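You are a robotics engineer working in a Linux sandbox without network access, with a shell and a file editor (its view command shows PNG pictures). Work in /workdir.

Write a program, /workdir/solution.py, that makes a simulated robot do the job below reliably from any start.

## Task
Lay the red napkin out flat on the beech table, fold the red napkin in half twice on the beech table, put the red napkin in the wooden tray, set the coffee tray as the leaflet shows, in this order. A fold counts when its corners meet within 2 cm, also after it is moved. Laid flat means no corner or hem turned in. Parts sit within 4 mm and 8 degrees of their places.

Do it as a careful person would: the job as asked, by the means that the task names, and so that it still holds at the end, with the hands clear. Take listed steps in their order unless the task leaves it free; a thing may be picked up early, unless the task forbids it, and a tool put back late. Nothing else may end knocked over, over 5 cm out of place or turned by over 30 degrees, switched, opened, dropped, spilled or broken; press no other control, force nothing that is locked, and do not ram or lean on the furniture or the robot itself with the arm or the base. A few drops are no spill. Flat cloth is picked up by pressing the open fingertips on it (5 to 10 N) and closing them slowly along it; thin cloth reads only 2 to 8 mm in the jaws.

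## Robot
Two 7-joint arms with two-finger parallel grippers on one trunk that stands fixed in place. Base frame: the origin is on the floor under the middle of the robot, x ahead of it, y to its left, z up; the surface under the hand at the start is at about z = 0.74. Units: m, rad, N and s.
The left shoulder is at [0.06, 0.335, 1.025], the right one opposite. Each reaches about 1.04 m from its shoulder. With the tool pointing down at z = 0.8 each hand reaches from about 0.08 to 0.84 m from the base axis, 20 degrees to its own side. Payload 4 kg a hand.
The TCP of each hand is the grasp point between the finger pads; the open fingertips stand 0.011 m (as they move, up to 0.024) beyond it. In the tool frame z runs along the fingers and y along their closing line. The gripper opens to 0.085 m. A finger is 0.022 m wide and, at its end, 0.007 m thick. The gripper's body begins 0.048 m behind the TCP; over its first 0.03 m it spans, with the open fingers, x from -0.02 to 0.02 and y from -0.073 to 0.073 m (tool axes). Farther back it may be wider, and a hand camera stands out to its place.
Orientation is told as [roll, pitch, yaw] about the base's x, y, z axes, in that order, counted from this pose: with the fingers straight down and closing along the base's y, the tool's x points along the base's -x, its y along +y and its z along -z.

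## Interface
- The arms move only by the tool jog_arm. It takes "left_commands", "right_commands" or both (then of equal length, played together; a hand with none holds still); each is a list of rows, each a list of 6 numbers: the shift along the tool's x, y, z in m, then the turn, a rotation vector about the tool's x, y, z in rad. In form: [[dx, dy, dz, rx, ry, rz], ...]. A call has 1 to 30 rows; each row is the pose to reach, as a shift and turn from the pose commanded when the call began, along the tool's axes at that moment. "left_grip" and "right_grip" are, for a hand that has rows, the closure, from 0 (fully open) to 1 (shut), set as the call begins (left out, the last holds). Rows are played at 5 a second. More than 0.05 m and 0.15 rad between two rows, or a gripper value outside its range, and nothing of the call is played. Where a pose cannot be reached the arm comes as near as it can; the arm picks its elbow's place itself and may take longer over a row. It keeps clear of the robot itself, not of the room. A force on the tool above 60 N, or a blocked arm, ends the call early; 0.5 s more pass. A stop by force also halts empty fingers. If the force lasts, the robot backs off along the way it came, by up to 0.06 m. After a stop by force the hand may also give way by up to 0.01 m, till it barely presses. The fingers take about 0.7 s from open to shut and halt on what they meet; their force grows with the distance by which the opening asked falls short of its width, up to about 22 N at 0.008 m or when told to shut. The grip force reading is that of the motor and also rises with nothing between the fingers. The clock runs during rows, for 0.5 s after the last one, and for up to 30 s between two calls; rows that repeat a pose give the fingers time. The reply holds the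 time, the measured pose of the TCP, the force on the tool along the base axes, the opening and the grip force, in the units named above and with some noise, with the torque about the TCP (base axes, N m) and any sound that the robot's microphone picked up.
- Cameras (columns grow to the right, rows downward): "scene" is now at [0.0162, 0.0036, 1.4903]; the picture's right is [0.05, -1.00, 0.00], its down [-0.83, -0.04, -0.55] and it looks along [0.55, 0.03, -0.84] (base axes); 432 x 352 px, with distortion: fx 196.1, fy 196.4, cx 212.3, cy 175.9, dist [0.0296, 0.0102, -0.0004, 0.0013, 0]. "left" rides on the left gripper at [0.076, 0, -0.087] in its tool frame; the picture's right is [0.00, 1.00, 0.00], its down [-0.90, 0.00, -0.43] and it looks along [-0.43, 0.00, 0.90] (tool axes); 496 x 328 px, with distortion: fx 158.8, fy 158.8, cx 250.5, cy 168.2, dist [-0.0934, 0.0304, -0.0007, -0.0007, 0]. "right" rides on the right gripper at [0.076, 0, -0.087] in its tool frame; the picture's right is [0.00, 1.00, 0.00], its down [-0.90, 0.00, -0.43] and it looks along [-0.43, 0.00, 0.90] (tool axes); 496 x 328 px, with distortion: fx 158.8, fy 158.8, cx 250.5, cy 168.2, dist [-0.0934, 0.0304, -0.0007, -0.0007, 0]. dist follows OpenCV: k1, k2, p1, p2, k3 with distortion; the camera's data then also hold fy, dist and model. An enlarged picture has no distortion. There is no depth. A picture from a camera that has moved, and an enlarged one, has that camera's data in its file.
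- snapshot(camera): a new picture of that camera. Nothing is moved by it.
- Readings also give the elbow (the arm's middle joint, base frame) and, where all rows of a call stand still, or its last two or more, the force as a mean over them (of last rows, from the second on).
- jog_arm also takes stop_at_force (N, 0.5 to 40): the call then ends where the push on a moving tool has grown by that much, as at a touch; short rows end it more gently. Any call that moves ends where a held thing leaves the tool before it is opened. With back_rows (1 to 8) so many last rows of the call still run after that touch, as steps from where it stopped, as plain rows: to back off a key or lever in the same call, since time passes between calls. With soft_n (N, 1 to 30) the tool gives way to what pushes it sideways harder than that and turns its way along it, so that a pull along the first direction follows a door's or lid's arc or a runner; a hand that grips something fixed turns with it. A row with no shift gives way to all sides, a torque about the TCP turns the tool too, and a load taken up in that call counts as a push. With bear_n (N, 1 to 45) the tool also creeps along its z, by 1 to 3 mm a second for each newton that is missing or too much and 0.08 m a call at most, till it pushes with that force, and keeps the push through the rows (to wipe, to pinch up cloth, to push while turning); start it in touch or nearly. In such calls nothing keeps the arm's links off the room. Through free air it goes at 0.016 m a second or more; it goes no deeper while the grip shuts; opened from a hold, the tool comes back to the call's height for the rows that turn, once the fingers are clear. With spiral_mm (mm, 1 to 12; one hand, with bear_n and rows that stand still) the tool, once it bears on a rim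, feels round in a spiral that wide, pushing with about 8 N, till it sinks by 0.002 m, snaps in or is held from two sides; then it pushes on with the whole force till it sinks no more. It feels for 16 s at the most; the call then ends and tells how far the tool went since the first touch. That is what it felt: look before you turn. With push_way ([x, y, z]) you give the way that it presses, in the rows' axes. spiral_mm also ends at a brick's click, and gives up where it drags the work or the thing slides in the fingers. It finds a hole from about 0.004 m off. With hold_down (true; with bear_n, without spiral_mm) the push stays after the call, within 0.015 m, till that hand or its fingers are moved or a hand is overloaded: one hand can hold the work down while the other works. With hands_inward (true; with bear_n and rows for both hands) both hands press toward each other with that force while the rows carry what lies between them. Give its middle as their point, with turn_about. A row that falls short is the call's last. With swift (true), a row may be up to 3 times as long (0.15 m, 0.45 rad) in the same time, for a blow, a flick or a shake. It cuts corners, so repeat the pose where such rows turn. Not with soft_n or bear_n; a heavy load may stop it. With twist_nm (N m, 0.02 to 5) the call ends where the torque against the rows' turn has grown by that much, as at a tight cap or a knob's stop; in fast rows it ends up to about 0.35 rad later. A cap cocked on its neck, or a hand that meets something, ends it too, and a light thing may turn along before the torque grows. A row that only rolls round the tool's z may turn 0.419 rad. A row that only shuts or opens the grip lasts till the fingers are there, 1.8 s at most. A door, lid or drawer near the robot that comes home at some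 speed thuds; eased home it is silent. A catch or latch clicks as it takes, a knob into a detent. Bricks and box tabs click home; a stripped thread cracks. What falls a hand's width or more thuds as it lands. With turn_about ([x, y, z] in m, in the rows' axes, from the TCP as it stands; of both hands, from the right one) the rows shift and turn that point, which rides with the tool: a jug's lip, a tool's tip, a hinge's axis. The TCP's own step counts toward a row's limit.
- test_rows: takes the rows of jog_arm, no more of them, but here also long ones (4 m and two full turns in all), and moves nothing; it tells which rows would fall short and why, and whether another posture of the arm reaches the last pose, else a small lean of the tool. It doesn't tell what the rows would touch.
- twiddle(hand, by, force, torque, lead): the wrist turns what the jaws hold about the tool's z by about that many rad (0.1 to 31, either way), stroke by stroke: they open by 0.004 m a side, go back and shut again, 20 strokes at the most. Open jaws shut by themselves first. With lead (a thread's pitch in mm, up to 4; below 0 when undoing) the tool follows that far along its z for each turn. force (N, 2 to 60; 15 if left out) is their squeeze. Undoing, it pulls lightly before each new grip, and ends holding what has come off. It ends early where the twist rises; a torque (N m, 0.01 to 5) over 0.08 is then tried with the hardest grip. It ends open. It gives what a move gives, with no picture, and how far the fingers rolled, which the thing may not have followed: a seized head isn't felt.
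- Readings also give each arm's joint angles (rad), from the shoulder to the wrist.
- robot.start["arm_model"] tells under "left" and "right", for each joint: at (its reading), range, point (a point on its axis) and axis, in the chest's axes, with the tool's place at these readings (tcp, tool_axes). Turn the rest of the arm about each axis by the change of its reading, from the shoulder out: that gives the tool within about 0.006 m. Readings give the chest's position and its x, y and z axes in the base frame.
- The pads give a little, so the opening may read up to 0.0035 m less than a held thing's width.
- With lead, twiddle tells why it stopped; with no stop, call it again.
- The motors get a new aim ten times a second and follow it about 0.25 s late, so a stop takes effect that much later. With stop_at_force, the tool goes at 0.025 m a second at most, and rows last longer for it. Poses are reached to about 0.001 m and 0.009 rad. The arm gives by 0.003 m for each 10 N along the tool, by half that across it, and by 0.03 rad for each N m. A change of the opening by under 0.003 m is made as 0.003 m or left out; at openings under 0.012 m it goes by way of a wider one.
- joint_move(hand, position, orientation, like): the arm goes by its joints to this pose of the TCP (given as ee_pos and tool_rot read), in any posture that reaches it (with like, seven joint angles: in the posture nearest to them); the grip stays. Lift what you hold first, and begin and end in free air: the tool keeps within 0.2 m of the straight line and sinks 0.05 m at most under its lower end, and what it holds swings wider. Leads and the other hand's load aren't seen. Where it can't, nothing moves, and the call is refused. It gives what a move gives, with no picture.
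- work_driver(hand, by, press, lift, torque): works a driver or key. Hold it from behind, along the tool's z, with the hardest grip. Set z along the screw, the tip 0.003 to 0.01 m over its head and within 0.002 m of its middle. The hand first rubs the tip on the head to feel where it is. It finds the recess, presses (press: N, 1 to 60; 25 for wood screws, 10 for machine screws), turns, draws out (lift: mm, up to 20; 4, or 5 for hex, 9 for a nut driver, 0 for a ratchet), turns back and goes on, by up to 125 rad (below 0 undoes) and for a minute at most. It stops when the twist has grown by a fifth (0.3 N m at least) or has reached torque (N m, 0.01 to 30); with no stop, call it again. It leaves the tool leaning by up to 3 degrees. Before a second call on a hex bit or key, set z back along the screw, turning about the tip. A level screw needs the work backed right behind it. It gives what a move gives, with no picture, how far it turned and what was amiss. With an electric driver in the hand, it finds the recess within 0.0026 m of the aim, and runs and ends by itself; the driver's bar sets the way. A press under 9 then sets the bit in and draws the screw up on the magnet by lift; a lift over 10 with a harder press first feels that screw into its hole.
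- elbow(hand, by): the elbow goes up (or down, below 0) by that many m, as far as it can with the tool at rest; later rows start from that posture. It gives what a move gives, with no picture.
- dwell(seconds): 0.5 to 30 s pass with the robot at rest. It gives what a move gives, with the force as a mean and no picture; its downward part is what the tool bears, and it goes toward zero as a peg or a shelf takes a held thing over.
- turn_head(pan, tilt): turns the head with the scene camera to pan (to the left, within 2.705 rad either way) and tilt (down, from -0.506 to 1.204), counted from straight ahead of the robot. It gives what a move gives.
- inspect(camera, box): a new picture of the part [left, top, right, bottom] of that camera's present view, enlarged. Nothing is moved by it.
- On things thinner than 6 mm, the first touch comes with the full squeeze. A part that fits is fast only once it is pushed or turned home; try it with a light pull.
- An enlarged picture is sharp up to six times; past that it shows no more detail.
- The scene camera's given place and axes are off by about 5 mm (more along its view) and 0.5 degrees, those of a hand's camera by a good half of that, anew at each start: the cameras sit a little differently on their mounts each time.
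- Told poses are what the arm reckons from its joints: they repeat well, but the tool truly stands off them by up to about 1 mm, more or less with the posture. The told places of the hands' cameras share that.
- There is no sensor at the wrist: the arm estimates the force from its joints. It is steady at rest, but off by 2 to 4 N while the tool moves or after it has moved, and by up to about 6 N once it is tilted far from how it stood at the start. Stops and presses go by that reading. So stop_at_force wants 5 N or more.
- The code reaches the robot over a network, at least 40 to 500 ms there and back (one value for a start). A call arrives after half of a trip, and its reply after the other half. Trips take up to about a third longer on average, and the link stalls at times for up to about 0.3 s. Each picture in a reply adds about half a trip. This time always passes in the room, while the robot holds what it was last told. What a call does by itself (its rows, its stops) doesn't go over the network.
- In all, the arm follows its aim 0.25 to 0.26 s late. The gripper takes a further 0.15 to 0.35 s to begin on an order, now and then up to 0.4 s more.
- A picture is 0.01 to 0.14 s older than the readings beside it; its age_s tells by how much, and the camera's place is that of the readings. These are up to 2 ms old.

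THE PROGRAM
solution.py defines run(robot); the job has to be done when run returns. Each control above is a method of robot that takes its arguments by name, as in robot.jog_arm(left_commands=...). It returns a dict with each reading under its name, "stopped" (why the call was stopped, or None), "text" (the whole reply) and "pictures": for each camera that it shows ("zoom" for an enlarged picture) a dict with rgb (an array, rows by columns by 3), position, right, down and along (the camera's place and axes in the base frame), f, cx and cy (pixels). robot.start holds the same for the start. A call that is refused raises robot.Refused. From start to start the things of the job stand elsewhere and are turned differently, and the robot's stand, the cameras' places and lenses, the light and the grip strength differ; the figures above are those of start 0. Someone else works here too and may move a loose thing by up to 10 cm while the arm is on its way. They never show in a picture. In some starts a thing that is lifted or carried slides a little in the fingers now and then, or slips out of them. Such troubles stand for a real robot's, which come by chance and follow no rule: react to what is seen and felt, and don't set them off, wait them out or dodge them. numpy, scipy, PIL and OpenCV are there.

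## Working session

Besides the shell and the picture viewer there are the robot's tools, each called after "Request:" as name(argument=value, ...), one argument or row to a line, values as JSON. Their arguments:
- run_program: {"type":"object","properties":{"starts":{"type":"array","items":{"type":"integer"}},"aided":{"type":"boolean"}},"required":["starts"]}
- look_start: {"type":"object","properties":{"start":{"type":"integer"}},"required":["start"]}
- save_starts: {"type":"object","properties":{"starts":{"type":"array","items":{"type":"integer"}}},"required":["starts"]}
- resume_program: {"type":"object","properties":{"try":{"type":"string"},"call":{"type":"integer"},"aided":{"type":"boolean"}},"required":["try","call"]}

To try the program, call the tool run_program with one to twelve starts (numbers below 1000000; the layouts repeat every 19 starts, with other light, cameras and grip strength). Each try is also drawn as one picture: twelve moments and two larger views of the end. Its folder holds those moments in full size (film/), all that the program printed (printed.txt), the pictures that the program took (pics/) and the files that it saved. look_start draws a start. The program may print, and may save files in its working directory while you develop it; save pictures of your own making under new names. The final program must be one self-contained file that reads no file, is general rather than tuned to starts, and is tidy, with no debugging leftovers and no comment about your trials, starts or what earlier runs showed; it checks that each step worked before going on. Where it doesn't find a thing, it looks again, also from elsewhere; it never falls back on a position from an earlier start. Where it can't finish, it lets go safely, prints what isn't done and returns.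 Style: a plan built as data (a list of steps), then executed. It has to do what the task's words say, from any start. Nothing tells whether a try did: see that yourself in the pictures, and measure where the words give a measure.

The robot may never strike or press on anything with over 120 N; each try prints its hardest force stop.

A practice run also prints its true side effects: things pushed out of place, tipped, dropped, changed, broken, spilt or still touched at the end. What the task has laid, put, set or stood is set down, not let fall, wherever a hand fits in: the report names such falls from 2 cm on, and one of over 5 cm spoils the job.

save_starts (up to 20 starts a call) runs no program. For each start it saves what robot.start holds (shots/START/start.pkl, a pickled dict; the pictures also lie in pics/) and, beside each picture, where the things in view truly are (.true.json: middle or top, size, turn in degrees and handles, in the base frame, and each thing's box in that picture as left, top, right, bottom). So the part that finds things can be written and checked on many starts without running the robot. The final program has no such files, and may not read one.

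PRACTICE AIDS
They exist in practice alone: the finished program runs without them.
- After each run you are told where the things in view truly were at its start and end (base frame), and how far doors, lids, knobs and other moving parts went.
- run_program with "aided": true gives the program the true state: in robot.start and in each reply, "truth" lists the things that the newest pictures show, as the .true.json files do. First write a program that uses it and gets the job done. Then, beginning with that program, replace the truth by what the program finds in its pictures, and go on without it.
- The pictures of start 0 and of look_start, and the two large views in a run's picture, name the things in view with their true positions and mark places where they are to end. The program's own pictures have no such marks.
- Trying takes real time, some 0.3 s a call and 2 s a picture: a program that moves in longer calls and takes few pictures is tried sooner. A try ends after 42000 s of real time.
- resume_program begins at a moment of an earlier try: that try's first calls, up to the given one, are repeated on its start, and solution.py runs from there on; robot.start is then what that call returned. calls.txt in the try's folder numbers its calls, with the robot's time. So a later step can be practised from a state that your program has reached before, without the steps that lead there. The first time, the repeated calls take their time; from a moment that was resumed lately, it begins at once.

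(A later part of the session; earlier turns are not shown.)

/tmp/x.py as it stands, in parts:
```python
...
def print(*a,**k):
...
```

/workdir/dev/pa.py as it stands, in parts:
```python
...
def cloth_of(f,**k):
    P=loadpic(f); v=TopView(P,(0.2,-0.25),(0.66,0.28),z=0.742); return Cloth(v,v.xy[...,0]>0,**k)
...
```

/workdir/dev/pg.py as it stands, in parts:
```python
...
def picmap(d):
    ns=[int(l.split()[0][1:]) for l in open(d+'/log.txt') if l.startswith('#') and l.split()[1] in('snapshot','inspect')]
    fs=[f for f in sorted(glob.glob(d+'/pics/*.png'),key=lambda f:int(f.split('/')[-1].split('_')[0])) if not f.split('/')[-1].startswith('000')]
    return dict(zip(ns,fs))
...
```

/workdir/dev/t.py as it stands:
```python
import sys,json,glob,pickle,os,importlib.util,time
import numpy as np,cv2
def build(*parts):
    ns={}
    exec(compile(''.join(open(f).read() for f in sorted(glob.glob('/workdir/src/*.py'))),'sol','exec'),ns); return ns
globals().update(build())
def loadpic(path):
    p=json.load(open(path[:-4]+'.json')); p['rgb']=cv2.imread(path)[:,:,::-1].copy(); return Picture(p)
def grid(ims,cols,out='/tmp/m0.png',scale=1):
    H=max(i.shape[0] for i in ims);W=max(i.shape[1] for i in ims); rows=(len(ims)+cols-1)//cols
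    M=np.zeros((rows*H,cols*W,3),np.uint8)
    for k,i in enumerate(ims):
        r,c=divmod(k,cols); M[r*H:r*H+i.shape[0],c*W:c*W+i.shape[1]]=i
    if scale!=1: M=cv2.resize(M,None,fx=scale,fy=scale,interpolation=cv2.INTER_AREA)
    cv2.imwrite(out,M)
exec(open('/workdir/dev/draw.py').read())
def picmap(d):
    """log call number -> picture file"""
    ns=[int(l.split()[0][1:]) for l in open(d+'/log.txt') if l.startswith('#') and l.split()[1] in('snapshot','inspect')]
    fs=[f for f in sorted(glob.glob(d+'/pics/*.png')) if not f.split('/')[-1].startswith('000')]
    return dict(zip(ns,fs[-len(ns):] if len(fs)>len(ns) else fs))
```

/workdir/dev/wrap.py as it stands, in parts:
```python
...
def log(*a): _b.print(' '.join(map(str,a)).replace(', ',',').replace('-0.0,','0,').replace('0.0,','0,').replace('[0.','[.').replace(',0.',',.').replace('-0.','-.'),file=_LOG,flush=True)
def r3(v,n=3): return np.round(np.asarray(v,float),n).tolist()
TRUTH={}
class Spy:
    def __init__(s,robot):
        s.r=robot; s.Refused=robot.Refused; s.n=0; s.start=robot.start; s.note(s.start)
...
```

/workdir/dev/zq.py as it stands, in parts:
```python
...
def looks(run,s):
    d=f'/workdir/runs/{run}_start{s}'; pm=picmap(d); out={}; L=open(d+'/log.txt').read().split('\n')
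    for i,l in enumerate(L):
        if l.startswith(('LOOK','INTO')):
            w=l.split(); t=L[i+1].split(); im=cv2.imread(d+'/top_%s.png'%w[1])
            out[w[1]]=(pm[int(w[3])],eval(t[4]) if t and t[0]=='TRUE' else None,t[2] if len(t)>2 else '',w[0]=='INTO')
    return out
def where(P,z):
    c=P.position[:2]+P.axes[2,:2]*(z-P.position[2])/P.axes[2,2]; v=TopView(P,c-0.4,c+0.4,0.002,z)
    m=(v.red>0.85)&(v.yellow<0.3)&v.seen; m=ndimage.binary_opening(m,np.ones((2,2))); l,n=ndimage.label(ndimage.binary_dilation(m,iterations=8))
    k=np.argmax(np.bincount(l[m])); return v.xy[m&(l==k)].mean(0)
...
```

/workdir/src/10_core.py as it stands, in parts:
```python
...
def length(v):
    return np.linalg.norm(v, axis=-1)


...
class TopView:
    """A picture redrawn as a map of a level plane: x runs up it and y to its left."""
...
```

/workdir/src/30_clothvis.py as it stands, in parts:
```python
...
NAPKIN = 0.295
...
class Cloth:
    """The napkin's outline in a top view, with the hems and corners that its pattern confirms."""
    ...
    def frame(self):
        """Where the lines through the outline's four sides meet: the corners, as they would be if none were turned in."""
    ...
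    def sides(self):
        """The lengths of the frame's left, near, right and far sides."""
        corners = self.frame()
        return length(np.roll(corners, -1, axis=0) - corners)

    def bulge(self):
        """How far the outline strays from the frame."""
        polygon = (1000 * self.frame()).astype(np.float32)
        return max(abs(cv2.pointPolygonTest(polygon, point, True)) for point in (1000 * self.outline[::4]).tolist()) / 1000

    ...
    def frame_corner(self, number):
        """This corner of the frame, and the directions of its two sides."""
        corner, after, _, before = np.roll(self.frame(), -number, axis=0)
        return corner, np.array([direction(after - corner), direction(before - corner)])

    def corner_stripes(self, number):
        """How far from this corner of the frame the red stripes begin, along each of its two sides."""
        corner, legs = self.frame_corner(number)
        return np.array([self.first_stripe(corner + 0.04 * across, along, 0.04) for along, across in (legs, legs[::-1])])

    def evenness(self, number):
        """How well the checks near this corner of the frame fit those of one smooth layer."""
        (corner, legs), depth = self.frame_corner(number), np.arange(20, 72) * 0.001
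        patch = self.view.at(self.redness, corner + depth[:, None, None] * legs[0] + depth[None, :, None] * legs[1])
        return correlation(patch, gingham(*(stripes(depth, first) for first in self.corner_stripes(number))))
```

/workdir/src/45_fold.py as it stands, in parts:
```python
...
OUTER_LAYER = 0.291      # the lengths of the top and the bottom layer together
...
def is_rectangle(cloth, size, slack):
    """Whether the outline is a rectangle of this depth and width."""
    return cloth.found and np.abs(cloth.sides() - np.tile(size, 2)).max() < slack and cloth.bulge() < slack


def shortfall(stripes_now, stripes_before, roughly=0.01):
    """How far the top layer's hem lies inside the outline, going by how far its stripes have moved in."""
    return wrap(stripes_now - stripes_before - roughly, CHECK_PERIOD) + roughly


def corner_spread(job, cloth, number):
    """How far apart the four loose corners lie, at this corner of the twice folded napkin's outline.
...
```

```bash
cd /workdir; cat > dev/f1tab.py <<'EOF'
import re,sys,glob,ast,numpy as np
for run in sys.argv[1:]:
  for d in sorted(glob.glob('runs/%s_start*'%run)):
    try: L=open(d+'/log.txt').read().split('\n')
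    except: continue
    for i,l in enumerate(L):
        if l.startswith('PRINT') and ('fold the napkin in half' in l and 'again' not in l):
            j=i
            while not L[j].startswith('TAKE'): j-=1
            g=[]
            for x in L[j:i]:
                m=re.search(r'jog_ (\d+) (\{.*?\}).* L \[(.*?)\] \[(.*?)\] F\[(.*?)\] gap ([\d.]+).* R \[(.*?)\] \[(.*?)\] F\[(.*?)\] gap ([\d.]+)',x)
                if m and float(m[6])<0.015 and float(m[10])<0.015: g.append('%.1f/%.1f'%(1000*float(m[6]),1000*float(m[10])))
            T=[x.split() for x in L[:i] if x.startswith('TRUE')]
            fl=[w for w in T if float(w[2])>0.9]
            if not fl: continue
            C=np.array(ast.literal_eval(fl[-1][4])); c=C[:,:2]-C[:,:2].mean(0); order=[int(np.argmax(c@v)) for v in((1,-1),(-1,-1),(-1,1),(1,1))]
            F=C[order]; E=np.array(ast.literal_eval(T[-1][4]))[order]
            f=lambda v:'%3d %3d %3d'%tuple((1000*np.array([-v[1],-v[0],v[2]])).round())
            lk=[x for x in L[:j] if x.startswith('LOOK')][-1]
            print(run,d[-3:],T[-1][1],' '.join(g[:2]).ljust(18),'left',f(E[2]-E[3]),'right',f(E[1]-E[0]),'flat',re.search(r'sides (\S+)',lk)[1],re.search(r'bulge (\S+)',lk)[1],'Tsides',[int(1000*np.linalg.norm(F[a]-F[b])) for a,b in((3,2),(2,1),(1,0),(0,3))],'top',fl[-1][3])
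EOF
python3 dev/f1tab.py 033 034 035 036 037 038 039 040 046 052
```

```text
033 t39 11 2.0/2.3 2.0/2.0    left   0   4   2 right  -3  -1   9 flat [.296,.296,.296,.295] 0.005 Tsides [297, 294, 293, 298] top 0.752
033 t40 16 2.0/2.7 2.0/2.0    left   1  -1   1 right  -4  -5   9 flat [.292,.295,.292,.294] 0.009 Tsides [293, 292, 289, 294] top 0.753
033 t43 08 3.2/5.2 2.0/2.0    left   5  -1   1 right   8  -2   1 flat [.295,.297,.29,.293] 0.005 Tsides [288, 298, 280, 291] top 0.749
033 t46 13 2.0/2.0 2.0/2.0    left   4   2   0 right   8   3   3 flat [.289,.294,.297,.296] 0.007 Tsides [293, 294, 285, 288] top 0.75
033 t47 16 2.0/2.4 2.0/2.0    left   7  -9   6 right   5  -5   7 flat [.299,.285,.301,.302] 0.013 Tsides [291, 294, 289, 296] top 0.756
033 t51 10 2.1/2.1 2.1/2.1    left   1  -3   1 right   4   4   0 flat [.295,.298,.29,.294] 0.006 Tsides [291, 292, 292, 292] top 0.747
033 t53 11 2.1/2.1 2.1/2.1    left  -8   4   3 right  32  73  -1 flat [.285,.286,.293,.29] 0.005 Tsides [286, 291, 291, 287] top 0.748
033 t55 08 2.6/2.6 1.9/2.6    left  -9 -15   0 right -12  -3  11 flat [.288,.294,.296,.295] 0.004 Tsides [293, 294, 292, 296] top 0.749
040 t20 17 2.0/2.0 2.0/2.0    left   2  -4  16 right   0   1   1 flat [.288,.291,.294,.294] 0.005 Tsides [290, 290, 294, 295] top 0.756
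040 t24 06 2.0/2.0 2.0/2.0    left  -2  -1   0 right   3   1   1 flat [.296,.3,.292,.288] 0.004 Tsides [291, 296, 288, 289] top 0.749
040 t24 16 2.0/2.0 2.0/2.0    left   3   0   1 right  -3  -1   7 flat [.292,.296,.296,.297] 0.005 Tsides [296, 292, 295, 294] top 0.748
040 t27 07 2.3/2.0 2.0/2.0    left  -4   2   1 right  -1  -5   1 flat [.285,.296,.292,.283] 0.013 Tsides [283, 293, 279, 291] top 0.751
040 t29 12 2.0/2.0 2.0/2.0    left  11  -5  14 right   3   1   3 flat [.291,.288,.292,.295] 0.013 Tsides [287, 280, 290, 276] top 0.755
040 t35 09 1.9/1.9 1.9/1.9    left   6  -3   5 right   2   3   1 flat [.298,.296,.301,.298] 0.005 Tsides [292, 294, 295, 295] top 0.751
040 t36 11 2.0/2.4 2.0/2.4    left  18   3   1 right  18 -20   2 flat [.295,.296,.299,.3] 0.009 Tsides [285, 290, 290, 290] top 0.748
040 t38 10 2.4/2.4 2.4/2.4    left   0  -1   3 right   1   1   0 flat [.294,.292,.29,.29] 0.004 Tsides [282, 295, 289, 290] top 0.753
040 t41 06 2.1/2.5 2.1/2.5    left  -2   0   1 right  -2  -2   1 flat [.3,.299,.284,.286] 0.006 Tsides [291, 292, 280, 290] top 0.75
040 t45 07 2.0/2.0 2.0/2.0    left   4  -2   1 right   3  -1   0 flat [.286,.289,.29,.295] 0.004 Tsides [285, 289, 295, 294] top 0.747
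046 115 11 2.1/2.1 2.1/2.1    left   3   1   1 right  -5  -3  14 flat [.295,.292,.297,.301] 0.004 Tsides [292, 283, 290, 295] top 0.752
046 116 22 1.9/1.9 1.9/1.9    left   2  -3   1 right  -4  -1   5 flat [.286,.29,.295,.293] 0.004 Tsides [286, 284, 289, 293] top 0.748
046 117 12 2.0/3.7 2.0/2.0    left  -1  -1   0 right   2   2   2 flat [.286,.295,.289,.293] 0.004 Tsides [290, 295, 289, 292] top 0.75
046 118 17 1.9/3.1 1.9/1.9    left  -6   1   4 right  -6  -5   2 flat [.289,.294,.298,.3] 0.008 Tsides [289, 294, 290, 291] top 0.75
046 119 09 3.9/2.0 1.6/2.0    left   4  -6   5 right  11  24   0 flat [.291,.3,.304,.277] 0.014 Tsides [289, 295, 278, 286] top 0.755
046 126 08 2.0/3.3 2.0/2.0    left  -3  -2   1 right  -1  -2   9 flat [.295,.289,.293,.298] 0.004 Tsides [289, 290, 279, 281] top 0.757
046 127 14 2.0/1.6 2.0/1.6    left  -2  -3   1 right  -7   0   1 flat [.298,.297,.292,.298] 0.004 Tsides [293, 294, 289, 296] top 0.748
046 128 15 2.0/2.0 2.0/2.0    left   0  -1   6 right   2  -4   2 flat [.296,.296,.294,.295] 0.003 Tsides [295, 297, 293, 292] top 0.748
046 129 06 2.3/2.1 2.1/2.1    left   3  -1   2 right  -6 -11   0 flat [.289,.292,.292,.296] 0.006 Tsides [289, 288, 295, 294] top 0.75
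046 129 23 2.1/2.1 2.1/2.1    left   4   8   0 right   6  -1   2 flat [.289,.3,.301,.295] 0.005 Tsides [290, 295, 286, 276] top 0.762
046 130 08 1.9/1.9 1.9/1.9    left   0   0   1 right   5   0   2 flat [.29,.295,.298,.295] 0.005 Tsides [293, 296, 294, 290] top 0.748
046 131 18 2.6/2.6 2.6/1.9    left  14  -2   1 right   6  -6   1 flat [.296,.299,.297,.297] 0.004 Tsides [290, 288, 293, 293] top 0.748
052 120 18 4.4/2.0 1.7/2.0    left  -7   0   1 right -14 -14  17 flat [.29,.288,.292,.295] 0.005 Tsides [290, 286, 286, 295] top 0.758
052 121 09 2.0/2.4 2.0/2.0    left   5  -1   1 right   8  -6  -2 flat [.297,.297,.293,.296] 0.006 Tsides [292, 296, 294, 294] top 0.75
052 121 22 2.0/2.4 2.0/2.4    left   6   0   1 right   8  -6  -2 flat [.294,.299,.289,.296] 0.005 Tsides [291, 295, 286, 286] top 0.752
052 122 12 1.9/1.9 1.9/1.9    left   8  -5   1 right   3  -3   0 flat [.286,.294,.297,.292] 0.005 Tsides [289, 295, 295, 295] top 0.749
052 124 10 2.0/2.0 2.0/2.0    left  -9   3   0 right  -2  16   0 flat [.29,.298,.297,.293] 0.003 Tsides [289, 296, 290, 288] top 0.752
052 125 08 2.1/2.1 2.1/2.1    left  -3  -4   6 right   0   0   3 flat [.304,.297,.287,.291] 0.008 Tsides [292, 294, 292, 286] top 0.752
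052 125 24 2.1/2.3 2.1/2.1    left  10  -3   5 right   7  -5   3 flat [.286,.294,.302,.297] 0.013 Tsides [286, 291, 292, 292] top 0.75
052 132 12 1.9/2.4 1.9/2.4    left  -2  -3   2 right   0   0   4 flat [.289,.292,.295,.289] 0.008 Tsides [293, 294, 291, 283] top 0.754
052 133 12 2.2/2.2 2.2/2.2    left   7  -4   9 right   5   0   1 flat [.286,.292,.294,.29] 0.008 Tsides [290, 292, 295, 288] top 0.749
052 135 07 5.0/2.2 0.0/2.2    left -124 139   6 right  11 -27   9 flat [.288,.295,.292,.293] 0.004 Tsides [292, 287, 294, 293] top 0.749
052 137 17 2.0/2.0 2.0/2.0    left   1  -3  11 right   5  -2   5 flat [.297,.297,.289,.288] 0.005 Tsides [286, 291, 291, 277] top 0.753
052 145 07 2.0/2.3 2.0/2.3    left  -2  -1   0 right   5  16   0 flat [.298,.3,.298,.295] 0.006 Tsides [295, 296, 288, 293] top 0.754
052 148 09 5.2/2.3 2.0/2.3    left  -2  -1   0 right  -4   0   1 flat [.299,.298,.294,.298] 0.006 Tsides [288, 294, 289, 289] top 0.75
```

```bash
cd /workdir; cat > dev/f1est.py <<'EOF'
exec(open('/workdir/dev/pa.py').read().rsplit("if __name__",1)[0])
import ast
R=[]
for run in sys.argv[1:]:
  for d in sorted(glob.glob('/workdir/runs/%s_start*'%run)):
    try: L=open(d+'/log.txt').read().split('\n')
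    except: continue
    pm=picmap(d)
    for i,l in enumerate(L):
        if l.startswith('PRINT') and ('fold the napkin in half' in l and 'again' not in l):
            j=i
            while not L[j].startswith('TAKE'): j-=1
            T=[x.split() for x in L[:i] if x.startswith('TRUE')]
            fl=[w for w in T if float(w[2])>0.9]
            if not fl: continue
            C=np.array(ast.literal_eval(fl[-1][4])); c=C[:,:2]-C[:,:2].mean(0); order=[int(np.argmax(c@v)) for v in((1,-1),(-1,-1),(-1,1),(1,1))]
            E=np.array(ast.literal_eval(T[-1][4]))[order]
            a=cloth_of(pm[int([x for x in L[:j] if x.startswith('LOOK')][-1].split()[3])]); bf=pm[int([x for x in L[:i] if x.startswith('LOOK')][-1].split()[3])]; b=cloth_of(bf)
            if not is_rectangle(b,(NAPKIN/2,NAPKIN),0.02): continue
            o='%s %s %s'%(run,d[-3:],T[-1][1]); S=b.sides(); rec=dict(name=o,sides=S,bulge=b.bulge(),flat=a.sides(),pic=bf)
            for k,v,sg in((1,E[2]-E[3],-1),(2,E[1]-E[0],1)):
                sl=slice(None,None,1 if k==1 else -1)
                top=shortfall(b.corner_stripes(k),a.corner_stripes(k),0.005)[sl]
                corner,legs=b.frame_corner(k); near=b.outline[length(b.outline-corner)<0.04]; out=((near-corner)@legs.T).min(axis=0)[sl]
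                tr=np.array([sg*v[1],v[0],v[2]])
                o+=' | top %3d %3d out %3d %3d side %3d ev %.2f T %3d %3d %3d'%(*(1000*top).round(),*(1000*out).round(),1000*S[2*k-2],b.evenness(k),*(1000*tr).round())
                rec[k]=dict(top=top,out=out,tr=tr,ev=b.evenness(k))
            print(o,'near %d far %d bulge %d'%(1000*S[1],1000*S[3],1000*b.bulge())); R.append(rec)
pickle.dump(R,open('/tmp/f1.pkl','wb'))
EOF
python3 dev/f1est.py 033 040 046 052
```

```text
033 t39 11 | top   1   0 out   0  -1 side 150 ev 0.96 T   0  -4   2 | top   1   1 out  -1   1 side 152 ev 0.95 T   3   1   9 near 297 far 296 bulge 3
033 t40 16 | top   0   4 out   0   3 side 146 ev 0.94 T   1   1   1 | top   2   3 out  -1   2 side 149 ev 0.93 T   4   5   9 near 299 far 295 bulge 6
033 t43 08 | top   5   2 out   0   5 side 153 ev 0.94 T   5   1   1 | top   0   1 out   0   2 side 146 ev 0.96 T  -8   2   1 near 305 far 291 bulge 5
033 t46 13 | top   7   3 out   0   0 side 151 ev 0.93 T   4  -2   0 | top   0   3 out  -1   3 side 144 ev 0.94 T  -8  -3   3 near 302 far 299 bulge 5
033 t47 16 | top  15   6 out  -1   3 side 151 ev 0.91 T   7   9   6 | top   2  10 out   1   5 side 151 ev 0.95 T  -5   5   7 near 308 far 297 bulge 6
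033 t51 10 | top   0   8 out   0   4 side 149 ev 0.90 T   1   3   1 | top   0   3 out  -2  -4 side 151 ev 0.93 T  -4  -4   0 near 297 far 297 bulge 6
033 t53 11 | top   1   1 out  -3  -1 side 151 ev 0.94 T  -8  -4   3 | top   2   0 out   0   0 side 158 ev 0.94 T -32 -73  -1 near 286 far 287 bulge 5
033 t55 08 | top   0  17 out  -1   2 side 151 ev 0.92 T  -9  15   0 | top   9   3 out   0   1 side 147 ev 0.95 T  12   3  11 near 307 far 297 bulge 8
040 t20 17 | top   0   2 out  -1   0 side 146 ev 0.96 T   2   4  16 | top   1   2 out   0   2 side 147 ev 0.96 T   0  -1   1 near 294 far 292 bulge 5
040 t24 06 | top  -1   2 out   0   2 side 151 ev 0.95 T  -2   1   0 | top   2   3 out   0   4 side 150 ev 0.96 T  -3  -1   1 near 301 far 294 bulge 4
040 t24 16 | top   2   2 out   0   0 side 147 ev 0.93 T   3   0   1 | top   1   4 out   0   2 side 147 ev 0.96 T   3   1   7 near 299 far 295 bulge 4
040 t27 07 | top  -1  17 out   1   4 side 145 ev 0.89 T  -4  -2   1 | top   2   9 out  -2   4 side 144 ev 0.81 T   1   5   1 near 297 far 286 bulge 6
040 t29 12 | top   1   4 out  -1   0 side 148 ev 0.90 T  11   5  14 | top  -1   6 out  -1   5 side 147 ev 0.94 T  -3  -1   3 near 290 far 295 bulge 7
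040 t35 09 | top   4   2 out  -1   0 side 146 ev 0.96 T   6   3   5 | top   1   1 out   0   3 side 151 ev 0.96 T  -2  -3   1 near 300 far 297 bulge 5
040 t38 10 | top   2   3 out   2   3 side 146 ev 0.96 T   0   1   3 | top   1   3 out  -2   1 side 142 ev 0.93 T  -1  -1   0 near 297 far 290 bulge 5
040 t41 06 | top   2   5 out   1   6 side 149 ev 0.95 T  -2   0   1 | top  -1  10 out  -1   4 side 151 ev 0.91 T   2   2   1 near 300 far 289 bulge 6
040 t45 07 | top   2   5 out  -1   2 side 146 ev 0.93 T   4   2   1 | top   2   5 out   0   3 side 149 ev 0.87 T  -3   1   0 near 296 far 290 bulge 4
046 115 11 | top   0   4 out  -1   2 side 152 ev 0.95 T   3  -1   1 | top   2   2 out  -1   1 side 151 ev 0.92 T   5   3  14 near 297 far 299 bulge 4
046 116 22 | top   3   5 out  -1   1 side 147 ev 0.95 T   2   3   1 | top   1   5 out  -3   5 side 153 ev 0.92 T   4   1   5 near 295 far 292 bulge 6
046 117 12 | top   1   4 out  -1   0 side 145 ev 0.85 T  -1   1   0 | top   0   4 out  -1   1 side 147 ev 0.90 T  -2  -2   2 near 296 far 295 bulge 4
046 118 17 | top   1   2 out  -1   0 side 147 ev 0.93 T  -6  -1   4 | top   7   3 out   0   2 side 149 ev 0.84 T   6   5   2 near 305 far 299 bulge 4
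046 119 09 | top   8   4 out   0   1 side 143 ev 0.91 T   4   6   5 | top  -2   3 out  -3   3 side 154 ev 0.93 T -11 -24   0 near 299 far 297 bulge 7
046 126 08 | top   1   4 out  -1   0 side 146 ev 0.95 T  -3   2   1 | top   5   7 out   0   8 side 152 ev 0.92 T   1   2   9 near 298 far 296 bulge 7
046 127 14 | top   0   1 out   0   1 side 150 ev 0.92 T  -2   3   1 | top   5   2 out   0   1 side 150 ev 0.92 T   7   0   1 near 302 far 297 bulge 2
046 128 15 | top   0   2 out   0   2 side 148 ev 0.96 T   0   1   6 | top   0   3 out   0   2 side 148 ev 0.94 T  -2   4   2 near 298 far 296 bulge 4
046 129 06 | top   3   7 out  -1   1 side 149 ev 0.93 T   3   1   2 | top   4  21 out   1   6 side 150 ev 0.85 T   6  11   0 near 300 far 292 bulge 5
046 129 23 | top   3   0 out  -2  -2 side 151 ev 0.97 T   4  -8   0 | top   0   1 out   0   3 side 147 ev 0.95 T  -6   1   2 near 299 far 299 bulge 4
046 130 08 | top   1   5 out  -1   3 side 150 ev 0.93 T   0   0   1 | top   0  -1 out  -1  -1 side 147 ev 0.96 T  -5   0   2 near 297 far 293 bulge 3
046 131 18 | top   4   6 out  -2   0 side 148 ev 0.89 T  14   2   1 | top   1  12 out   0   4 side 150 ev 0.93 T  -6   6   1 near 306 far 300 bulge 6
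052 120 18 | top   3   6 out   1   7 side 149 ev 0.93 T  -7   0   1 | top  10   5 out   0   2 side 147 ev 0.90 T  14  14  17 near 309 far 292 bulge 7
052 121 09 | top   5   8 out  -1   3 side 153 ev 0.95 T   5   1   1 | top   1  14 out   1   7 side 139 ev 0.87 T  -8   6  -2 near 305 far 297 bulge 8
052 121 22 | top   3   8 out   0   4 side 153 ev 0.90 T   6   0   1 | top   1  19 out   2   9 side 142 ev 0.85 T  -8   6  -2 near 307 far 294 bulge 14
052 122 12 | top   2   6 out  -1   1 side 144 ev 0.84 T   8   5   1 | top   0   0 out  -1   0 side 145 ev 0.92 T  -3   3   0 near 294 far 292 bulge 6
052 124 10 | top   1   3 out   0   3 side 152 ev 0.94 T  -9  -3   0 | top   1   1 out   0   2 side 143 ev 0.94 T   2 -16   0 near 301 far 294 bulge 10
052 125 08 | top   0   5 out  -1   5 side 145 ev 0.88 T  -3   4   6 | top   1   3 out   0   0 side 146 ev 0.94 T   0   0   3 near 295 far 292 bulge 6
052 125 24 | top  18  -3 out  -1   2 side 145 ev 0.92 T  10   3   5 | top   0   8 out   1   2 side 148 ev 0.91 T  -7   5   3 near 301 far 295 bulge 7
052 132 12 | top   1   4 out   0   3 side 147 ev 0.94 T  -2   3   2 | top   2   4 out   0   2 side 146 ev 0.92 T   0   0   4 near 297 far 291 bulge 4
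052 133 12 | top   2   6 out   0   3 side 146 ev 0.82 T   7   4   9 | top   1   2 out  -1   1 side 146 ev 0.95 T  -5   0   1 near 296 far 292 bulge 5
052 137 17 | top   1   5 out  -1   4 side 150 ev 0.94 T   1   3  11 | top   0   6 out  -1   4 side 148 ev 0.92 T  -5   2   5 near 298 far 294 bulge 8
052 145 07 | top   1   2 out   0   1 side 154 ev 0.96 T  -2   1   0 | top   1   2 out   0  -1 side 142 ev 0.93 T  -5 -16   0 near 301 far 296 bulge 7
052 148 09 | top   1   2 out   0   5 side 153 ev 0.95 T  -2   1   0 | top   4   4 out   0   3 side 149 ev 0.91 T   4   0   1 near 303 far 295 bulge 6
```

```bash
cd /workdir; cat > dev/est.py <<'EOF'
exec(open('/workdir/dev/pa.py').read().rsplit("if __name__",1)[0])
exec(open('/workdir/dev/zq.py').read().split("if __name__")[0].split('read())',1)[1])
import ast,types
R=[]
for run in sys.argv[1:]:
  for d in sorted(glob.glob('/workdir/runs/%s_start*'%run)):
    s=d.split('start')[-1]; flat=strip=None; last=None
    for tag,(f,C,op,tray) in looks(run,s).items():
        if C is None: continue
        C=np.array(C); m=max(length((p-q)[:2]) for p,q in itertools.combinations(C,2)); m3=max(length(p-q) for p,q in itertools.combinations(C,2))
        if float(op)>0.9:
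            flat=f; strip=None; c=C[:,:2]-C[:,:2].mean(0); order=[int(np.argmax(c@v)) for v in((1,-1),(-1,-1),(-1,1),(1,1))]
        elif flat and 0.47<float(op)<0.54 and last is None or flat and strip is None and 0.47<float(op)<0.54: strip=f
        elif flat and strip and m<0.045 and 0.23<float(op)<0.3:
            P=loadpic(f); z=0.747 if tray else 0.742; c=where(P,z); v=TopView(P,c-0.14,c+0.14,0.001,z)
            if tray:
                im=cv2.imread(d+'/top_%s.png'%tag)
            K=Cloth(v,v.xy[...,0]>0,**({'tint_play':0.05} if tray else {}))
            if not is_rectangle(K,(NAPKIN/2,NAPKIN/2),0.016): print(run,s,tag,'not rect true %d'%(1000*m)); continue
            a,b=cloth_of(flat),cloth_of(strip); job=types.SimpleNamespace(top_stripes=a.corner_stripes(0))
            n=int(np.argmin(length(K.frame()-C[:,:2].mean(0))))
            corner,legs=K.frame_corner(n); top=shortfall(K.corner_stripes(n),job.top_stripes)
            near=K.outline[length(K.outline-corner)<0.04]; out=((near-corner)@legs.T).min(axis=0,initial=0.0)
            hs,cs=K.sides()[[n,n-1]]; hid=np.array([hs-NAPKIN/2-top[0],2*cs-top[1]-OUTER_LAYER])
            T=(C[order,:2]-corner)@legs.T; t2=shortfall(b.corner_stripes(2),a.corner_stripes(2),0.005); t1=shortfall(b.corner_stripes(1),a.corner_stripes(1),0.005)
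            T=T-T[3]+top
            f2=lambda v:'%3d %3d'%tuple((1000*np.array(v)).round())
            print(run,s,tag,'tray ' if tray else 'table','est %2d true %2d/%2d'%(1000*corner_spread(job,K,n),1000*m,1000*m3),'top',f2(top),'out',f2(out),'hid',f2(hid),'| L1',f2(T[0]),'L2',f2(T[1]),'L3',f2(T[2]),'| f1 t2',f2(t2),'near %d'%(1000*b.sides()[1]),'dside %d'%(1000*(b.sides()[0]-b.sides()[2])),'ev %.2f %.2f'%(K.evenness(n),min(map(K.evenness,range(4)))))
EOF
python3 dev/est.py 040 046 052
```

```text
040 20 19 table est 20 true 20/25 top  10  15 out  -2  -1 hid -12 -11 | L1  11  -3 L2  10  -4 L3  16  -5 | f1 t2   3   1 near 294 dside -1 ev 0.79 0.79
040 20 20 table est 20 true 20/25 top  10  15 out  -1  -1 hid -12 -11 | L1  11  -3 L2  10  -4 L3  16  -5 | f1 t2   3   1 near 294 dside -1 ev 0.80 0.80
040 20 21 not rect true 25
040 20 22 not rect true 25
040 20 23 not rect true 25
040 24 08 table est 14 true 21/29 top   2  11 out  -2  -3 hid  -3  -6 | L1  -5  -4 L2  -7  -7 L3  -3 -10 | f1 t2   3   2 near 301 dside 0 ev 0.62 0.62
040 24 09 table est 14 true 21/29 top   2  11 out  -2  -4 hid  -3  -4 | L1  -5  -4 L2  -7  -7 L3  -3 -10 | f1 t2   3   2 near 301 dside 0 ev 0.61 0.61
040 24 18 table est  5 true  8/10 top   3   3 out   0  -2 hid  -3   1 | L1   7  -4 L2   8  -3 L3   4  -2 | f1 t2   4   1 near 299 dside 0 ev 0.96 0.87
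040 24 19 table est  5 true  8/10 top   3   3 out   0  -1 hid  -3   1 | L1   7  -4 L2   8  -3 L3   4  -2 | f1 t2   4   1 near 299 dside 0 ev 0.96 0.87
040 24 20 tray  est 16 true 18/18 top   9  14 out  -1   0 hid  -5  -1 | L1   2  -3 L2   5  -2 L3   8   1 | f1 t2   4   1 near 299 dside 0 ev 0.93 0.87
040 24 21 tray  est 16 true 18/18 top   9  14 out  -1   0 hid  -5  -1 | L1   2  -3 L2   5  -2 L3   8   1 | f1 t2   4   1 near 299 dside 0 ev 0.94 0.87
040 24 22 not rect true 18
040 27 09 table est 14 true 22/33 top   2  11 out  -3  -3 hid  -8 -18 | L1   0 -10 L2   4 -11 L3   7   3 | f1 t2   9   2 near 297 dside 0 ev 0.80 0.78
040 27 10 table est 15 true 22/33 top   3  11 out  -2  -3 hid  -7 -21 | L1   1 -10 L2   5 -11 L3   8   3 | f1 t2   9   2 near 297 dside 0 ev 0.80 0.78
040 27 11 tray  est 14 true 16/18 top   2  13 out   0  -2 hid   3   2 | L1  -3  -1 L2   1   2 L3   8  -2 | f1 t2   9   2 near 297 dside 0 ev 0.91 0.88
040 29 14 table est 11 true 21/29 top   2   4 out  -1  -7 hid  -3   3 | L1   4  -4 L2   4  -8 L3  14 -13 | f1 t2   6  -1 near 290 dside 1 ev 0.92 0.80
040 29 15 table est 11 true 21/29 top   2   3 out  -1  -8 hid  -3   0 | L1   5  -5 L2   5  -9 L3  15 -14 | f1 t2   6  -1 near 290 dside 1 ev 0.92 0.79
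040 29 16 not rect true 24
040 41 08 table est 10 true  9/ 9 top   3   7 out  -1  -3 hid  -2   1 | L1   0   0 L2   1   2 L3   5  -2 | f1 t2  10  -1 near 300 dside -2 ev 0.96 0.93
040 41 09 table est 10 true  9/ 9 top   3   7 out  -1  -3 hid  -3   2 | L1   1   0 L2   2   2 L3   6  -2 | f1 t2  10  -1 near 300 dside -2 ev 0.96 0.93
040 41 10 tray  est 19 true 17/18 top  11  16 out   0   0 hid   3  -3 | L1  -1   3 L2   2   5 L3  13   7 | f1 t2  10  -1 near 300 dside -2 ev 0.89 0.89
040 41 11 not rect true 17
040 41 12 not rect true 17
040 45 09 table est  5 true  7/ 7 top   2   3 out  -2  -1 hid  -6   3 | L1   1   5 L2   2   1 L3   5  -1 | f1 t2   5   1 near 296 dside -3 ev 0.91 0.91
040 45 10 table est  6 true  7/ 7 top   2   3 out  -2  -1 hid  -6   5 | L1   1   5 L2   2   1 L3   5  -1 | f1 t2   5   1 near 296 dside -3 ev 0.91 0.91
040 45 11 tray  est  7 true  6/ 9 top   3   4 out   0   0 hid  -1   6 | L1   3   2 L2   3  -1 L3   8   0 | f1 t2   5   1 near 296 dside -3 ev 0.95 0.93
046 115 13 table est 24 true 29/30 top  -2  22 out  -2   0 hid   8  -2 | L1  12  -4 L2  13  -3 L3  11   0 | f1 t2   2   2 near 297 dside 0 ev 0.85 0.75
046 115 14 table est 24 true 29/30 top  -2  22 out  -2   0 hid   8  -2 | L1  12  -4 L2  14  -3 L3  11   0 | f1 t2   2   2 near 297 dside 0 ev 0.85 0.75
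046 116 24 table est 18 true 20/20 top   0  15 out   0   0 hid  10 -10 | L1  10  -3 L2  12   0 L3   4   6 | f1 t2   5   1 near 296 dside -5 ev 0.87 0.78
046 116 25 table est 18 true 20/20 top   0  14 out   0  -1 hid  10 -11 | L1  10  -3 L2  12   0 L3   4   6 | f1 t2   5   1 near 296 dside -5 ev 0.88 0.79
046 117 14 table est 19 true 27/27 top   2  19 out  -1  -1 hid   2  -8 | L1  16  -5 L2  14  -6 L3   6  10 | f1 t2   4   0 near 296 dside -1 ev 0.88 0.69
046 117 15 table est 19 true 27/27 top   2  19 out  -2  -1 hid   2  -8 | L1  16  -5 L2  14  -6 L3   6  10 | f1 t2   4   0 near 296 dside -1 ev 0.88 0.69
046 118 19 table est 38 true 23/46 top  13  21 out  -8 -12 hid -12 -38 | L1  -4   8 L2  -3  12 L3   7   2 | f1 t2   3   7 near 305 dside 0 ev 0.92 0.91
046 118 20 table est 38 true 23/46 top  13  23 out  -7 -10 hid -12 -36 | L1  -4  10 L2  -3  14 L3   7   3 | f1 t2   3   7 near 305 dside 0 ev 0.93 0.92
046 119 11 table est 25 true 33/34 top   9  23 out   0   0 hid -10   5 | L1  28  -1 L2  10 -10 L3  17  13 | f1 t2   3  -2 near 299 dside -11 ev 0.62 0.62
046 119 12 table est 24 true 33/34 top   9  23 out   0   0 hid -11   4 | L1  28  -1 L2  10 -10 L3  17  13 | f1 t2   3  -2 near 299 dside -11 ev 0.62 0.62
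046 119 13 not rect true 34
046 126 10 table est 23 true 26/27 top  -2  20 out   0   0 hid  11   2 | L1   6  -5 L2   8  -4 L3   2   7 | f1 t2   7   5 near 298 dside -5 ev 0.89 0.79
046 126 11 table est 23 true 26/27 top  -2  19 out   0   0 hid  10   1 | L1   6  -5 L2   8  -4 L3   1   6 | f1 t2   7   5 near 298 dside -5 ev 0.89 0.80
046 127 16 table est 10 true 24/26 top   7   5 out  -1  -1 hid  -9  -2 | L1  10  -4 L2   9   1 L3  12  20 | f1 t2   2   5 near 302 dside 0 ev 0.92 0.88
046 127 17 table est 10 true 24/26 top   8   6 out  -1  -1 hid  -8  -1 | L1  10  -4 L2   9   1 L3  12  20 | f1 t2   2   5 near 302 dside 0 ev 0.92 0.89
046 127 18 tray  est 16 true 31/34 top   5  15 out   0   0 hid  -1   3 | L1   3  -2 L2   5   3 L3  11  28 | f1 t2   2   5 near 302 dside 0 ev 0.94 0.94
046 127 19 tray  est 13 true 29/29 top   3  13 out   0   0 hid   0   5 | L1   3  -1 L2   5   3 L3   9  28 | f1 t2   2   5 near 302 dside 0 ev 0.95 0.94
046 127 20 tray  est 13 true 29/29 top   3  13 out   0   0 hid  -1   4 | L1   3  -1 L2   5   3 L3   9  28 | f1 t2   2   5 near 302 dside 0 ev 0.95 0.94
046 127 21 not rect true 29
046 129 08 table est  5 true 17/21 top   3   3 out   0  -1 hid  -4  -2 | L1 -14   1 L2  -6   3 L3 -11   4 | f1 t2  20   3 near 300 dside 1 ev 0.40 0.09
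046 129 09 table est  5 true 17/21 top   3   3 out   0  -1 hid  -4  -2 | L1 -14   1 L2  -6   3 L3 -11   4 | f1 t2  20   3 near 300 dside 1 ev 0.41 0.09
046 129 25 table est 25 true 32/33 top  11  23 out   0   0 hid  -1  10 | L1  16  -4 L2  17  -8 L3   7  16 | f1 t2   1   0 near 299 dside 4 ev 0.66 0.66
046 129 26 table est 25 true 32/33 top  11  23 out   0   0 hid   0   9 | L1  16  -5 L2  17  -9 L3   7  15 | f1 t2   1   0 near 299 dside 4 ev 0.70 0.70
046 130 10 table est  6 true  6/ 7 top   3   1 out   0  -1 hid  -2   4 | L1   3   5 L2   0   2 L3  -2   0 | f1 t2  -1   0 near 297 dside 2 ev 0.92 0.92
046 130 11 table est  6 true  6/ 7 top   3   1 out   0  -2 hid  -2   4 | L1   2   5 L2   0   2 L3  -2   0 | f1 t2  -1   0 near 297 dside 2 ev 0.92 0.92
046 130 12 tray  est 10 true  8/ 8 top   7   7 out   0  -1 hid  -7   4 | L1   1   6 L2   2   3 L3   3   0 | f1 t2  -1   0 near 297 dside 2 ev 0.91 0.91
046 130 13 tray  est 10 true  8/ 8 top   7   7 out   0  -1 hid  -6   3 | L1   0   6 L2   2   3 L3   2   0 | f1 t2  -1   0 near 297 dside 2 ev 0.92 0.92
046 130 14 tray  est 10 true  8/ 8 top   7   7 out   0  -1 hid  -6   4 | L1   0   6 L2   2   3 L3   2   0 | f1 t2  -1   0 near 297 dside 2 ev 0.92 0.92
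046 130 15 not rect true 8
046 131 20 table est 18 true 11/22 top   5   7 out   0   0 hid  -5  17 | L1  -3   5 L2   1  -3 L3   8   4 | f1 t2  12   1 near 306 dside -2 ev 0.86 0.41
046 131 21 table est 18 true 11/22 top   5   7 out   0  -1 hid  -5  16 | L1  -3   5 L2   1  -4 L3   8   4 | f1 t2  12   1 near 306 dside -2 ev 0.86 0.40
052 120 20 not rect true 27
052 120 21 not rect true 27
052 120 22 not rect true 27
052 121 11 table est 16 true 23/25 top  -1   6 out   0   0 hid   6  15 | L1  13   3 L2  19  -6 L3   1  -2 | f1 t2  14   1 near 305 dside 13 ev 0.93 0.92
052 121 12 table est 16 true 24/25 top  -1   6 out   0   0 hid   6  15 | L1  14   3 L2  20  -6 L3   2  -2 | f1 t2  14   1 near 305 dside 13 ev 0.93 0.92
052 121 13 table est 16 true 24/25 top  -1   6 out   0   0 hid   6  15 | L1  14   3 L2  20  -6 L3   2  -2 | f1 t2  14   1 near 305 dside 13 ev 0.93 0.92
052 121 24 table est 16 true 21/23 top   4   4 out   0  -1 hid   3  15 | L1  14   3 L2  23  -7 L3   5  -1 | f1 t2  18   1 near 307 dside 12 ev 0.94 0.92
052 121 25 table est 17 true 21/22 top   4   3 out   0  -1 hid   5  16 | L1  14   3 L2  22  -7 L3   5  -2 | f1 t2  18   1 near 307 dside 12 ev 0.94 0.91
052 121 26 table est 16 true 21/22 top   4   4 out   0  -1 hid   3  15 | L1  14   3 L2  22  -7 L3   5  -1 | f1 t2  18   1 near 307 dside 12 ev 0.94 0.92
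052 122 14 table est 22 true 32/41 top   2  21 out  -1  -1 hid  -5 -37 | L1   0  -9 L2   3 -11 L3   7 -10 | f1 t2   0   0 near 294 dside -1 ev 0.45 0.33
052 122 15 table est 18 true 31/38 top   1  15 out  -1  -3 hid  -5 -30 | L1   0 -13 L2   2 -16 L3   8 -14 | f1 t2   0   0 near 294 dside -1 ev 0.41 0.36
052 122 16 table est 18 true 31/38 top   1  15 out  -1  -3 hid  -5 -30 | L1   0 -13 L2   2 -16 L3   8 -14 | f1 t2   0   0 near 294 dside -1 ev 0.41 0.36
052 125 10 table est  7 true  8/ 8 top   1   7 out  -1   0 hid  -4  -1 | L1  -2  10 L2  -4   9 L3  -1   2 | f1 t2   3   1 near 295 dside -1 ev 0.91 0.90
052 125 11 table est  7 true  8/ 8 top   1   7 out   0   0 hid  -2   0 | L1  -2  10 L2  -3   9 L3  -1   2 | f1 t2   3   1 near 295 dside -1 ev 0.91 0.90
052 125 12 table est  7 true  8/ 8 top   1   7 out   0   0 hid  -2   0 | L1  -2  10 L2  -3   9 L3  -1   2 | f1 t2   3   1 near 295 dside -1 ev 0.91 0.90
052 125 13 tray  est 17 true 14/15 top  12  12 out   0  -2 hid   4  -2 | L1  -2   7 L2  -1   6 L3   9   3 | f1 t2   3   1 near 295 dside -1 ev 0.83 0.83
052 125 14 not rect true 14
052 125 15 not rect true 14
052 125 16 not rect true 14
052 125 26 table est 27 true 16/17 top  16  -4 out   0   0 hid -10  19 | L1  24  -3 L2  28 -13 L3  17  -7 | f1 t2   8   0 near 301 dside -2 ev 0.92 0.85
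052 125 27 table est 27 true 17/18 top  15  -4 out   0   0 hid -10  19 | L1  23  -4 L2  29 -14 L3  18  -7 | f1 t2   8   0 near 301 dside -2 ev 0.93 0.85
052 125 28 table est 26 true 17/18 top  15  -4 out   0   0 hid -10  18 | L1  23  -4 L2  29 -13 L3  18  -7 | f1 t2   8   0 near 301 dside -2 ev 0.93 0.85
052 125 29 tray  est 30 true 21/21 top  17   4 out   0   0 hid  -8  25 | L1  22  -3 L2  29 -12 L3  19  -3 | f1 t2   8   0 near 301 dside -2 ev 0.91 0.70
052 125 30 tray  est 31 true 21/22 top  18   5 out   0   0 hid  -7  26 | L1  24  -3 L2  31 -11 L3  21  -3 | f1 t2   8   0 near 301 dside -2 ev 0.90 0.73
052 132 14 table est 13 true 15/20 top   1   4 out   0  -4 hid  11  -1 | L1  14   0 L2  14   0 L3   7 -10 | f1 t2   4   2 near 297 dside 0 ev 0.94 0.86
052 132 15 table est 13 true 15/19 top   2   4 out   0  -3 hid  11  -1 | L1  15   2 L2  14   2 L3   8  -9 | f1 t2   4   2 near 297 dside 0 ev 0.94 0.85
052 132 16 table est 13 true 15/19 top   1   4 out   0  -4 hid  11  -1 | L1  15   2 L2  14   2 L3   8  -9 | f1 t2   4   2 near 297 dside 0 ev 0.94 0.86
052 133 14 table est 15 true 18/22 top   7  14 out   0   0 hid  -9   8 | L1   4  13 L2   4   7 L3  13  -3 | f1 t2   2   2 near 296 dside 0 ev 0.88 0.87
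052 133 15 table est 16 true 20/22 top   7  13 out   0  -1 hid  -8   8 | L1   5  12 L2   5   6 L3  14  -5 | f1 t2   2   2 near 296 dside 0 ev 0.87 0.87
052 133 16 table est 16 true 20/22 top   6  12 out   0  -4 hid  -9   5 | L1   4  10 L2   5   4 L3  14  -7 | f1 t2   2   2 near 296 dside 0 ev 0.88 0.87
052 137 19 table est  8 true 13/18 top   3   8 out   0   0 hid   0   3 | L1  -5   5 L2  -6  -1 L3  -7  -1 | f1 t2   6   0 near 298 dside 2 ev 0.73 0.73
052 137 20 table est  8 true 13/17 top   3   8 out   0   0 hid   1   3 | L1  -5   5 L2  -7  -1 L3  -8  -1 | f1 t2   6   0 near 298 dside 2 ev 0.71 0.71
052 137 21 table est  9 true 13/17 top   3   8 out   0  -1 hid   0   2 | L1  -5   5 L2  -6  -1 L3  -7  -1 | f1 t2   6   0 near 298 dside 2 ev 0.73 0.73
052 145 09 table est 21 true 25/27 top   1  13 out   0   0 hid   9  20 | L1  26  13 L2  11   8 L3   4  -2 | f1 t2   2   1 near 301 dside 10 ev 0.94 0.87
052 145 10 table est 21 true 25/26 top   1  13 out   0   0 hid   9  19 | L1  26  13 L2  11   8 L3   5  -2 | f1 t2   2   1 near 301 dside 10 ev 0.94 0.87
052 145 11 table est 20 true 25/26 top   1  12 out   0   0 hid   9  18 | L1  26  13 L2  11   8 L3   5  -2 | f1 t2   2   1 near 301 dside 10 ev 0.94 0.87
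052 148 11 table est 13 true 13/13 top   7   9 out   0  -2 hid  -1   9 | L1   7  11 L2   7  12 L3   4  -1 | f1 t2   3   4 near 303 dside 4 ev 0.92 0.79
052 148 12 table est 13 true 13/13 top   7  10 out   0   0 hid  -1  12 | L1   6  11 L2   7  12 L3   3  -1 | f1 t2   3   4 near 303 dside 4 ev 0.91 0.79
052 148 13 table est 13 true 13/13 top   7  10 out   0  -1 hid  -2  11 | L1   6  11 L2   7  12 L3   3  -1 | f1 t2   3   4 near 303 dside 4 ev 0.91 0.79
052 148 14 tray  est 16 true 13/13 top   9  12 out   0  -2 hid  -7   9 | L1   1   7 L2   3   9 L3   4   0 | f1 t2   3   4 near 303 dside 4 ev 0.87 0.86
052 148 15 not rect true 13
052 148 16 tray  est 17 true 13/13 top  10  14 out   0  -1 hid  -7   4 | L1   2  10 L2   4  11 L3   5   2 | f1 t2   3   4 near 303 dside 4 ev 0.85 0.65
052 148 17 not rect true 13
```

```bash
cd /workdir; for r in 042 046 052; do for d in runs/${r}_start*; do echo -n "$d: "; grep -h "^PRINT" $d/log.txt | sed -E 's/PRINT ([0-9]+) s.*real ([0-9]+)/\1:\2/; s/PRINT time up ([0-9]+).*real ([0-9]+)/\1:\2/' | grep -E "^[0-9]+:[0-9]+$" | awk -F: '{printf "%s:%s(%.0f) ",$1,$2,$2/($1+0.01)}' | tr ' ' '\n' | tail -n +3 | awk 'NR%3==1||1{a[NR]=$0}END{print a[1],a[int(NR/2)],a[NR]}'; done; done; nproc
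```

```text
runs/042_start200: 204:2054(10) 739:7312(10) 1059:10929(10)
runs/042_start201: 231:2165(9) 370:3265(9) 578:4186(7)
runs/042_start202: 1216:11686(10) 1596:16962(11) 1776:18099(10)
runs/042_start203: 118:993(8) 1034:9910(10) 1390:12386(9)
runs/042_start204: 467:4338(9) 746:7573(10) 1491:16191(11)
runs/042_start205: 101:912(9) 223:2023(9) 403:2712(7)
runs/042_start206: 115:982(9) 890:9402(11) 1427:14210(10)
runs/042_start207: 105:931(9) 630:6393(10) 1439:16355(11)
runs/042_start208: 233:2536(11) 746:8301(11) 943:9363(10)
runs/042_start209: 312:2803(9) 452:4045(9) 662:5109(8)
runs/042_start210: 258:2147(8) 394:3189(8) 594:4068(7)
runs/042_start211: 570:5594(10) 705:6956(10) 915:7929(9)
runs/046_start114: 492:6735(14)  492:6735(14)
runs/046_start115: 229:2369(10) 254:2631(10) 558:6698(12)
runs/046_start116: 476:5362(11) 498:5644(11) 572:6763(12)
runs/046_start117: 292:3697(13) 319:4127(13) 483:6807(14)
runs/046_start118: 428:5683(13) 456:6111(13) 507:6784(13)
runs/046_start119: 193:2185(11) 220:2524(11) 484:6611(14)
runs/046_start126: 168:2009(12) 199:2344(12) 516:6654(13)
runs/046_start127: 292:3277(11) 314:3584(11) 526:6807(13)
runs/046_start128: 413:4949(12) 438:5311(12) 535:6700(13)
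runs/046_start129: 120:1253(10) 200:2246(11) 574:6927(12)
runs/046_start130: 171:1893(11) 195:2159(11) 514:7052(14)
runs/046_start131: 475:6289(13) 500:6611(13) 547:7153(13)
runs/052_start120: 408:6313(15) 433:6497(15) 493:6931(14)
runs/052_start121: 169:3541(21) 257:4657(18) 528:6946(13)
runs/052_start122: 282:4741(17) 308:4919(16) 514:6919(13)
runs/052_start123: 493:6655(13)  493:6655(13)
runs/052_start124: 248:4473(18) 275:4674(17) 516:6924(13)
runs/052_start125: 174:3128(18) 303:4788(16) 618:7408(12)
runs/052_start132: 281:4864(17) 310:5057(16) 472:6759(14)
runs/052_start133: 304:4971(16) 327:5127(16) 479:6699(14)
runs/052_start135: 137:2167(16) 137:2167(16) 554:6825(12)
runs/052_start137: 431:6542(15) 454:6724(15) 517:7223(14)
runs/052_start145: 129:2362(18) 157:3000(19) 507:6647(13)
runs/052_start148: 162:3253(20) 189:3920(21) 469:6733(14)
2
```

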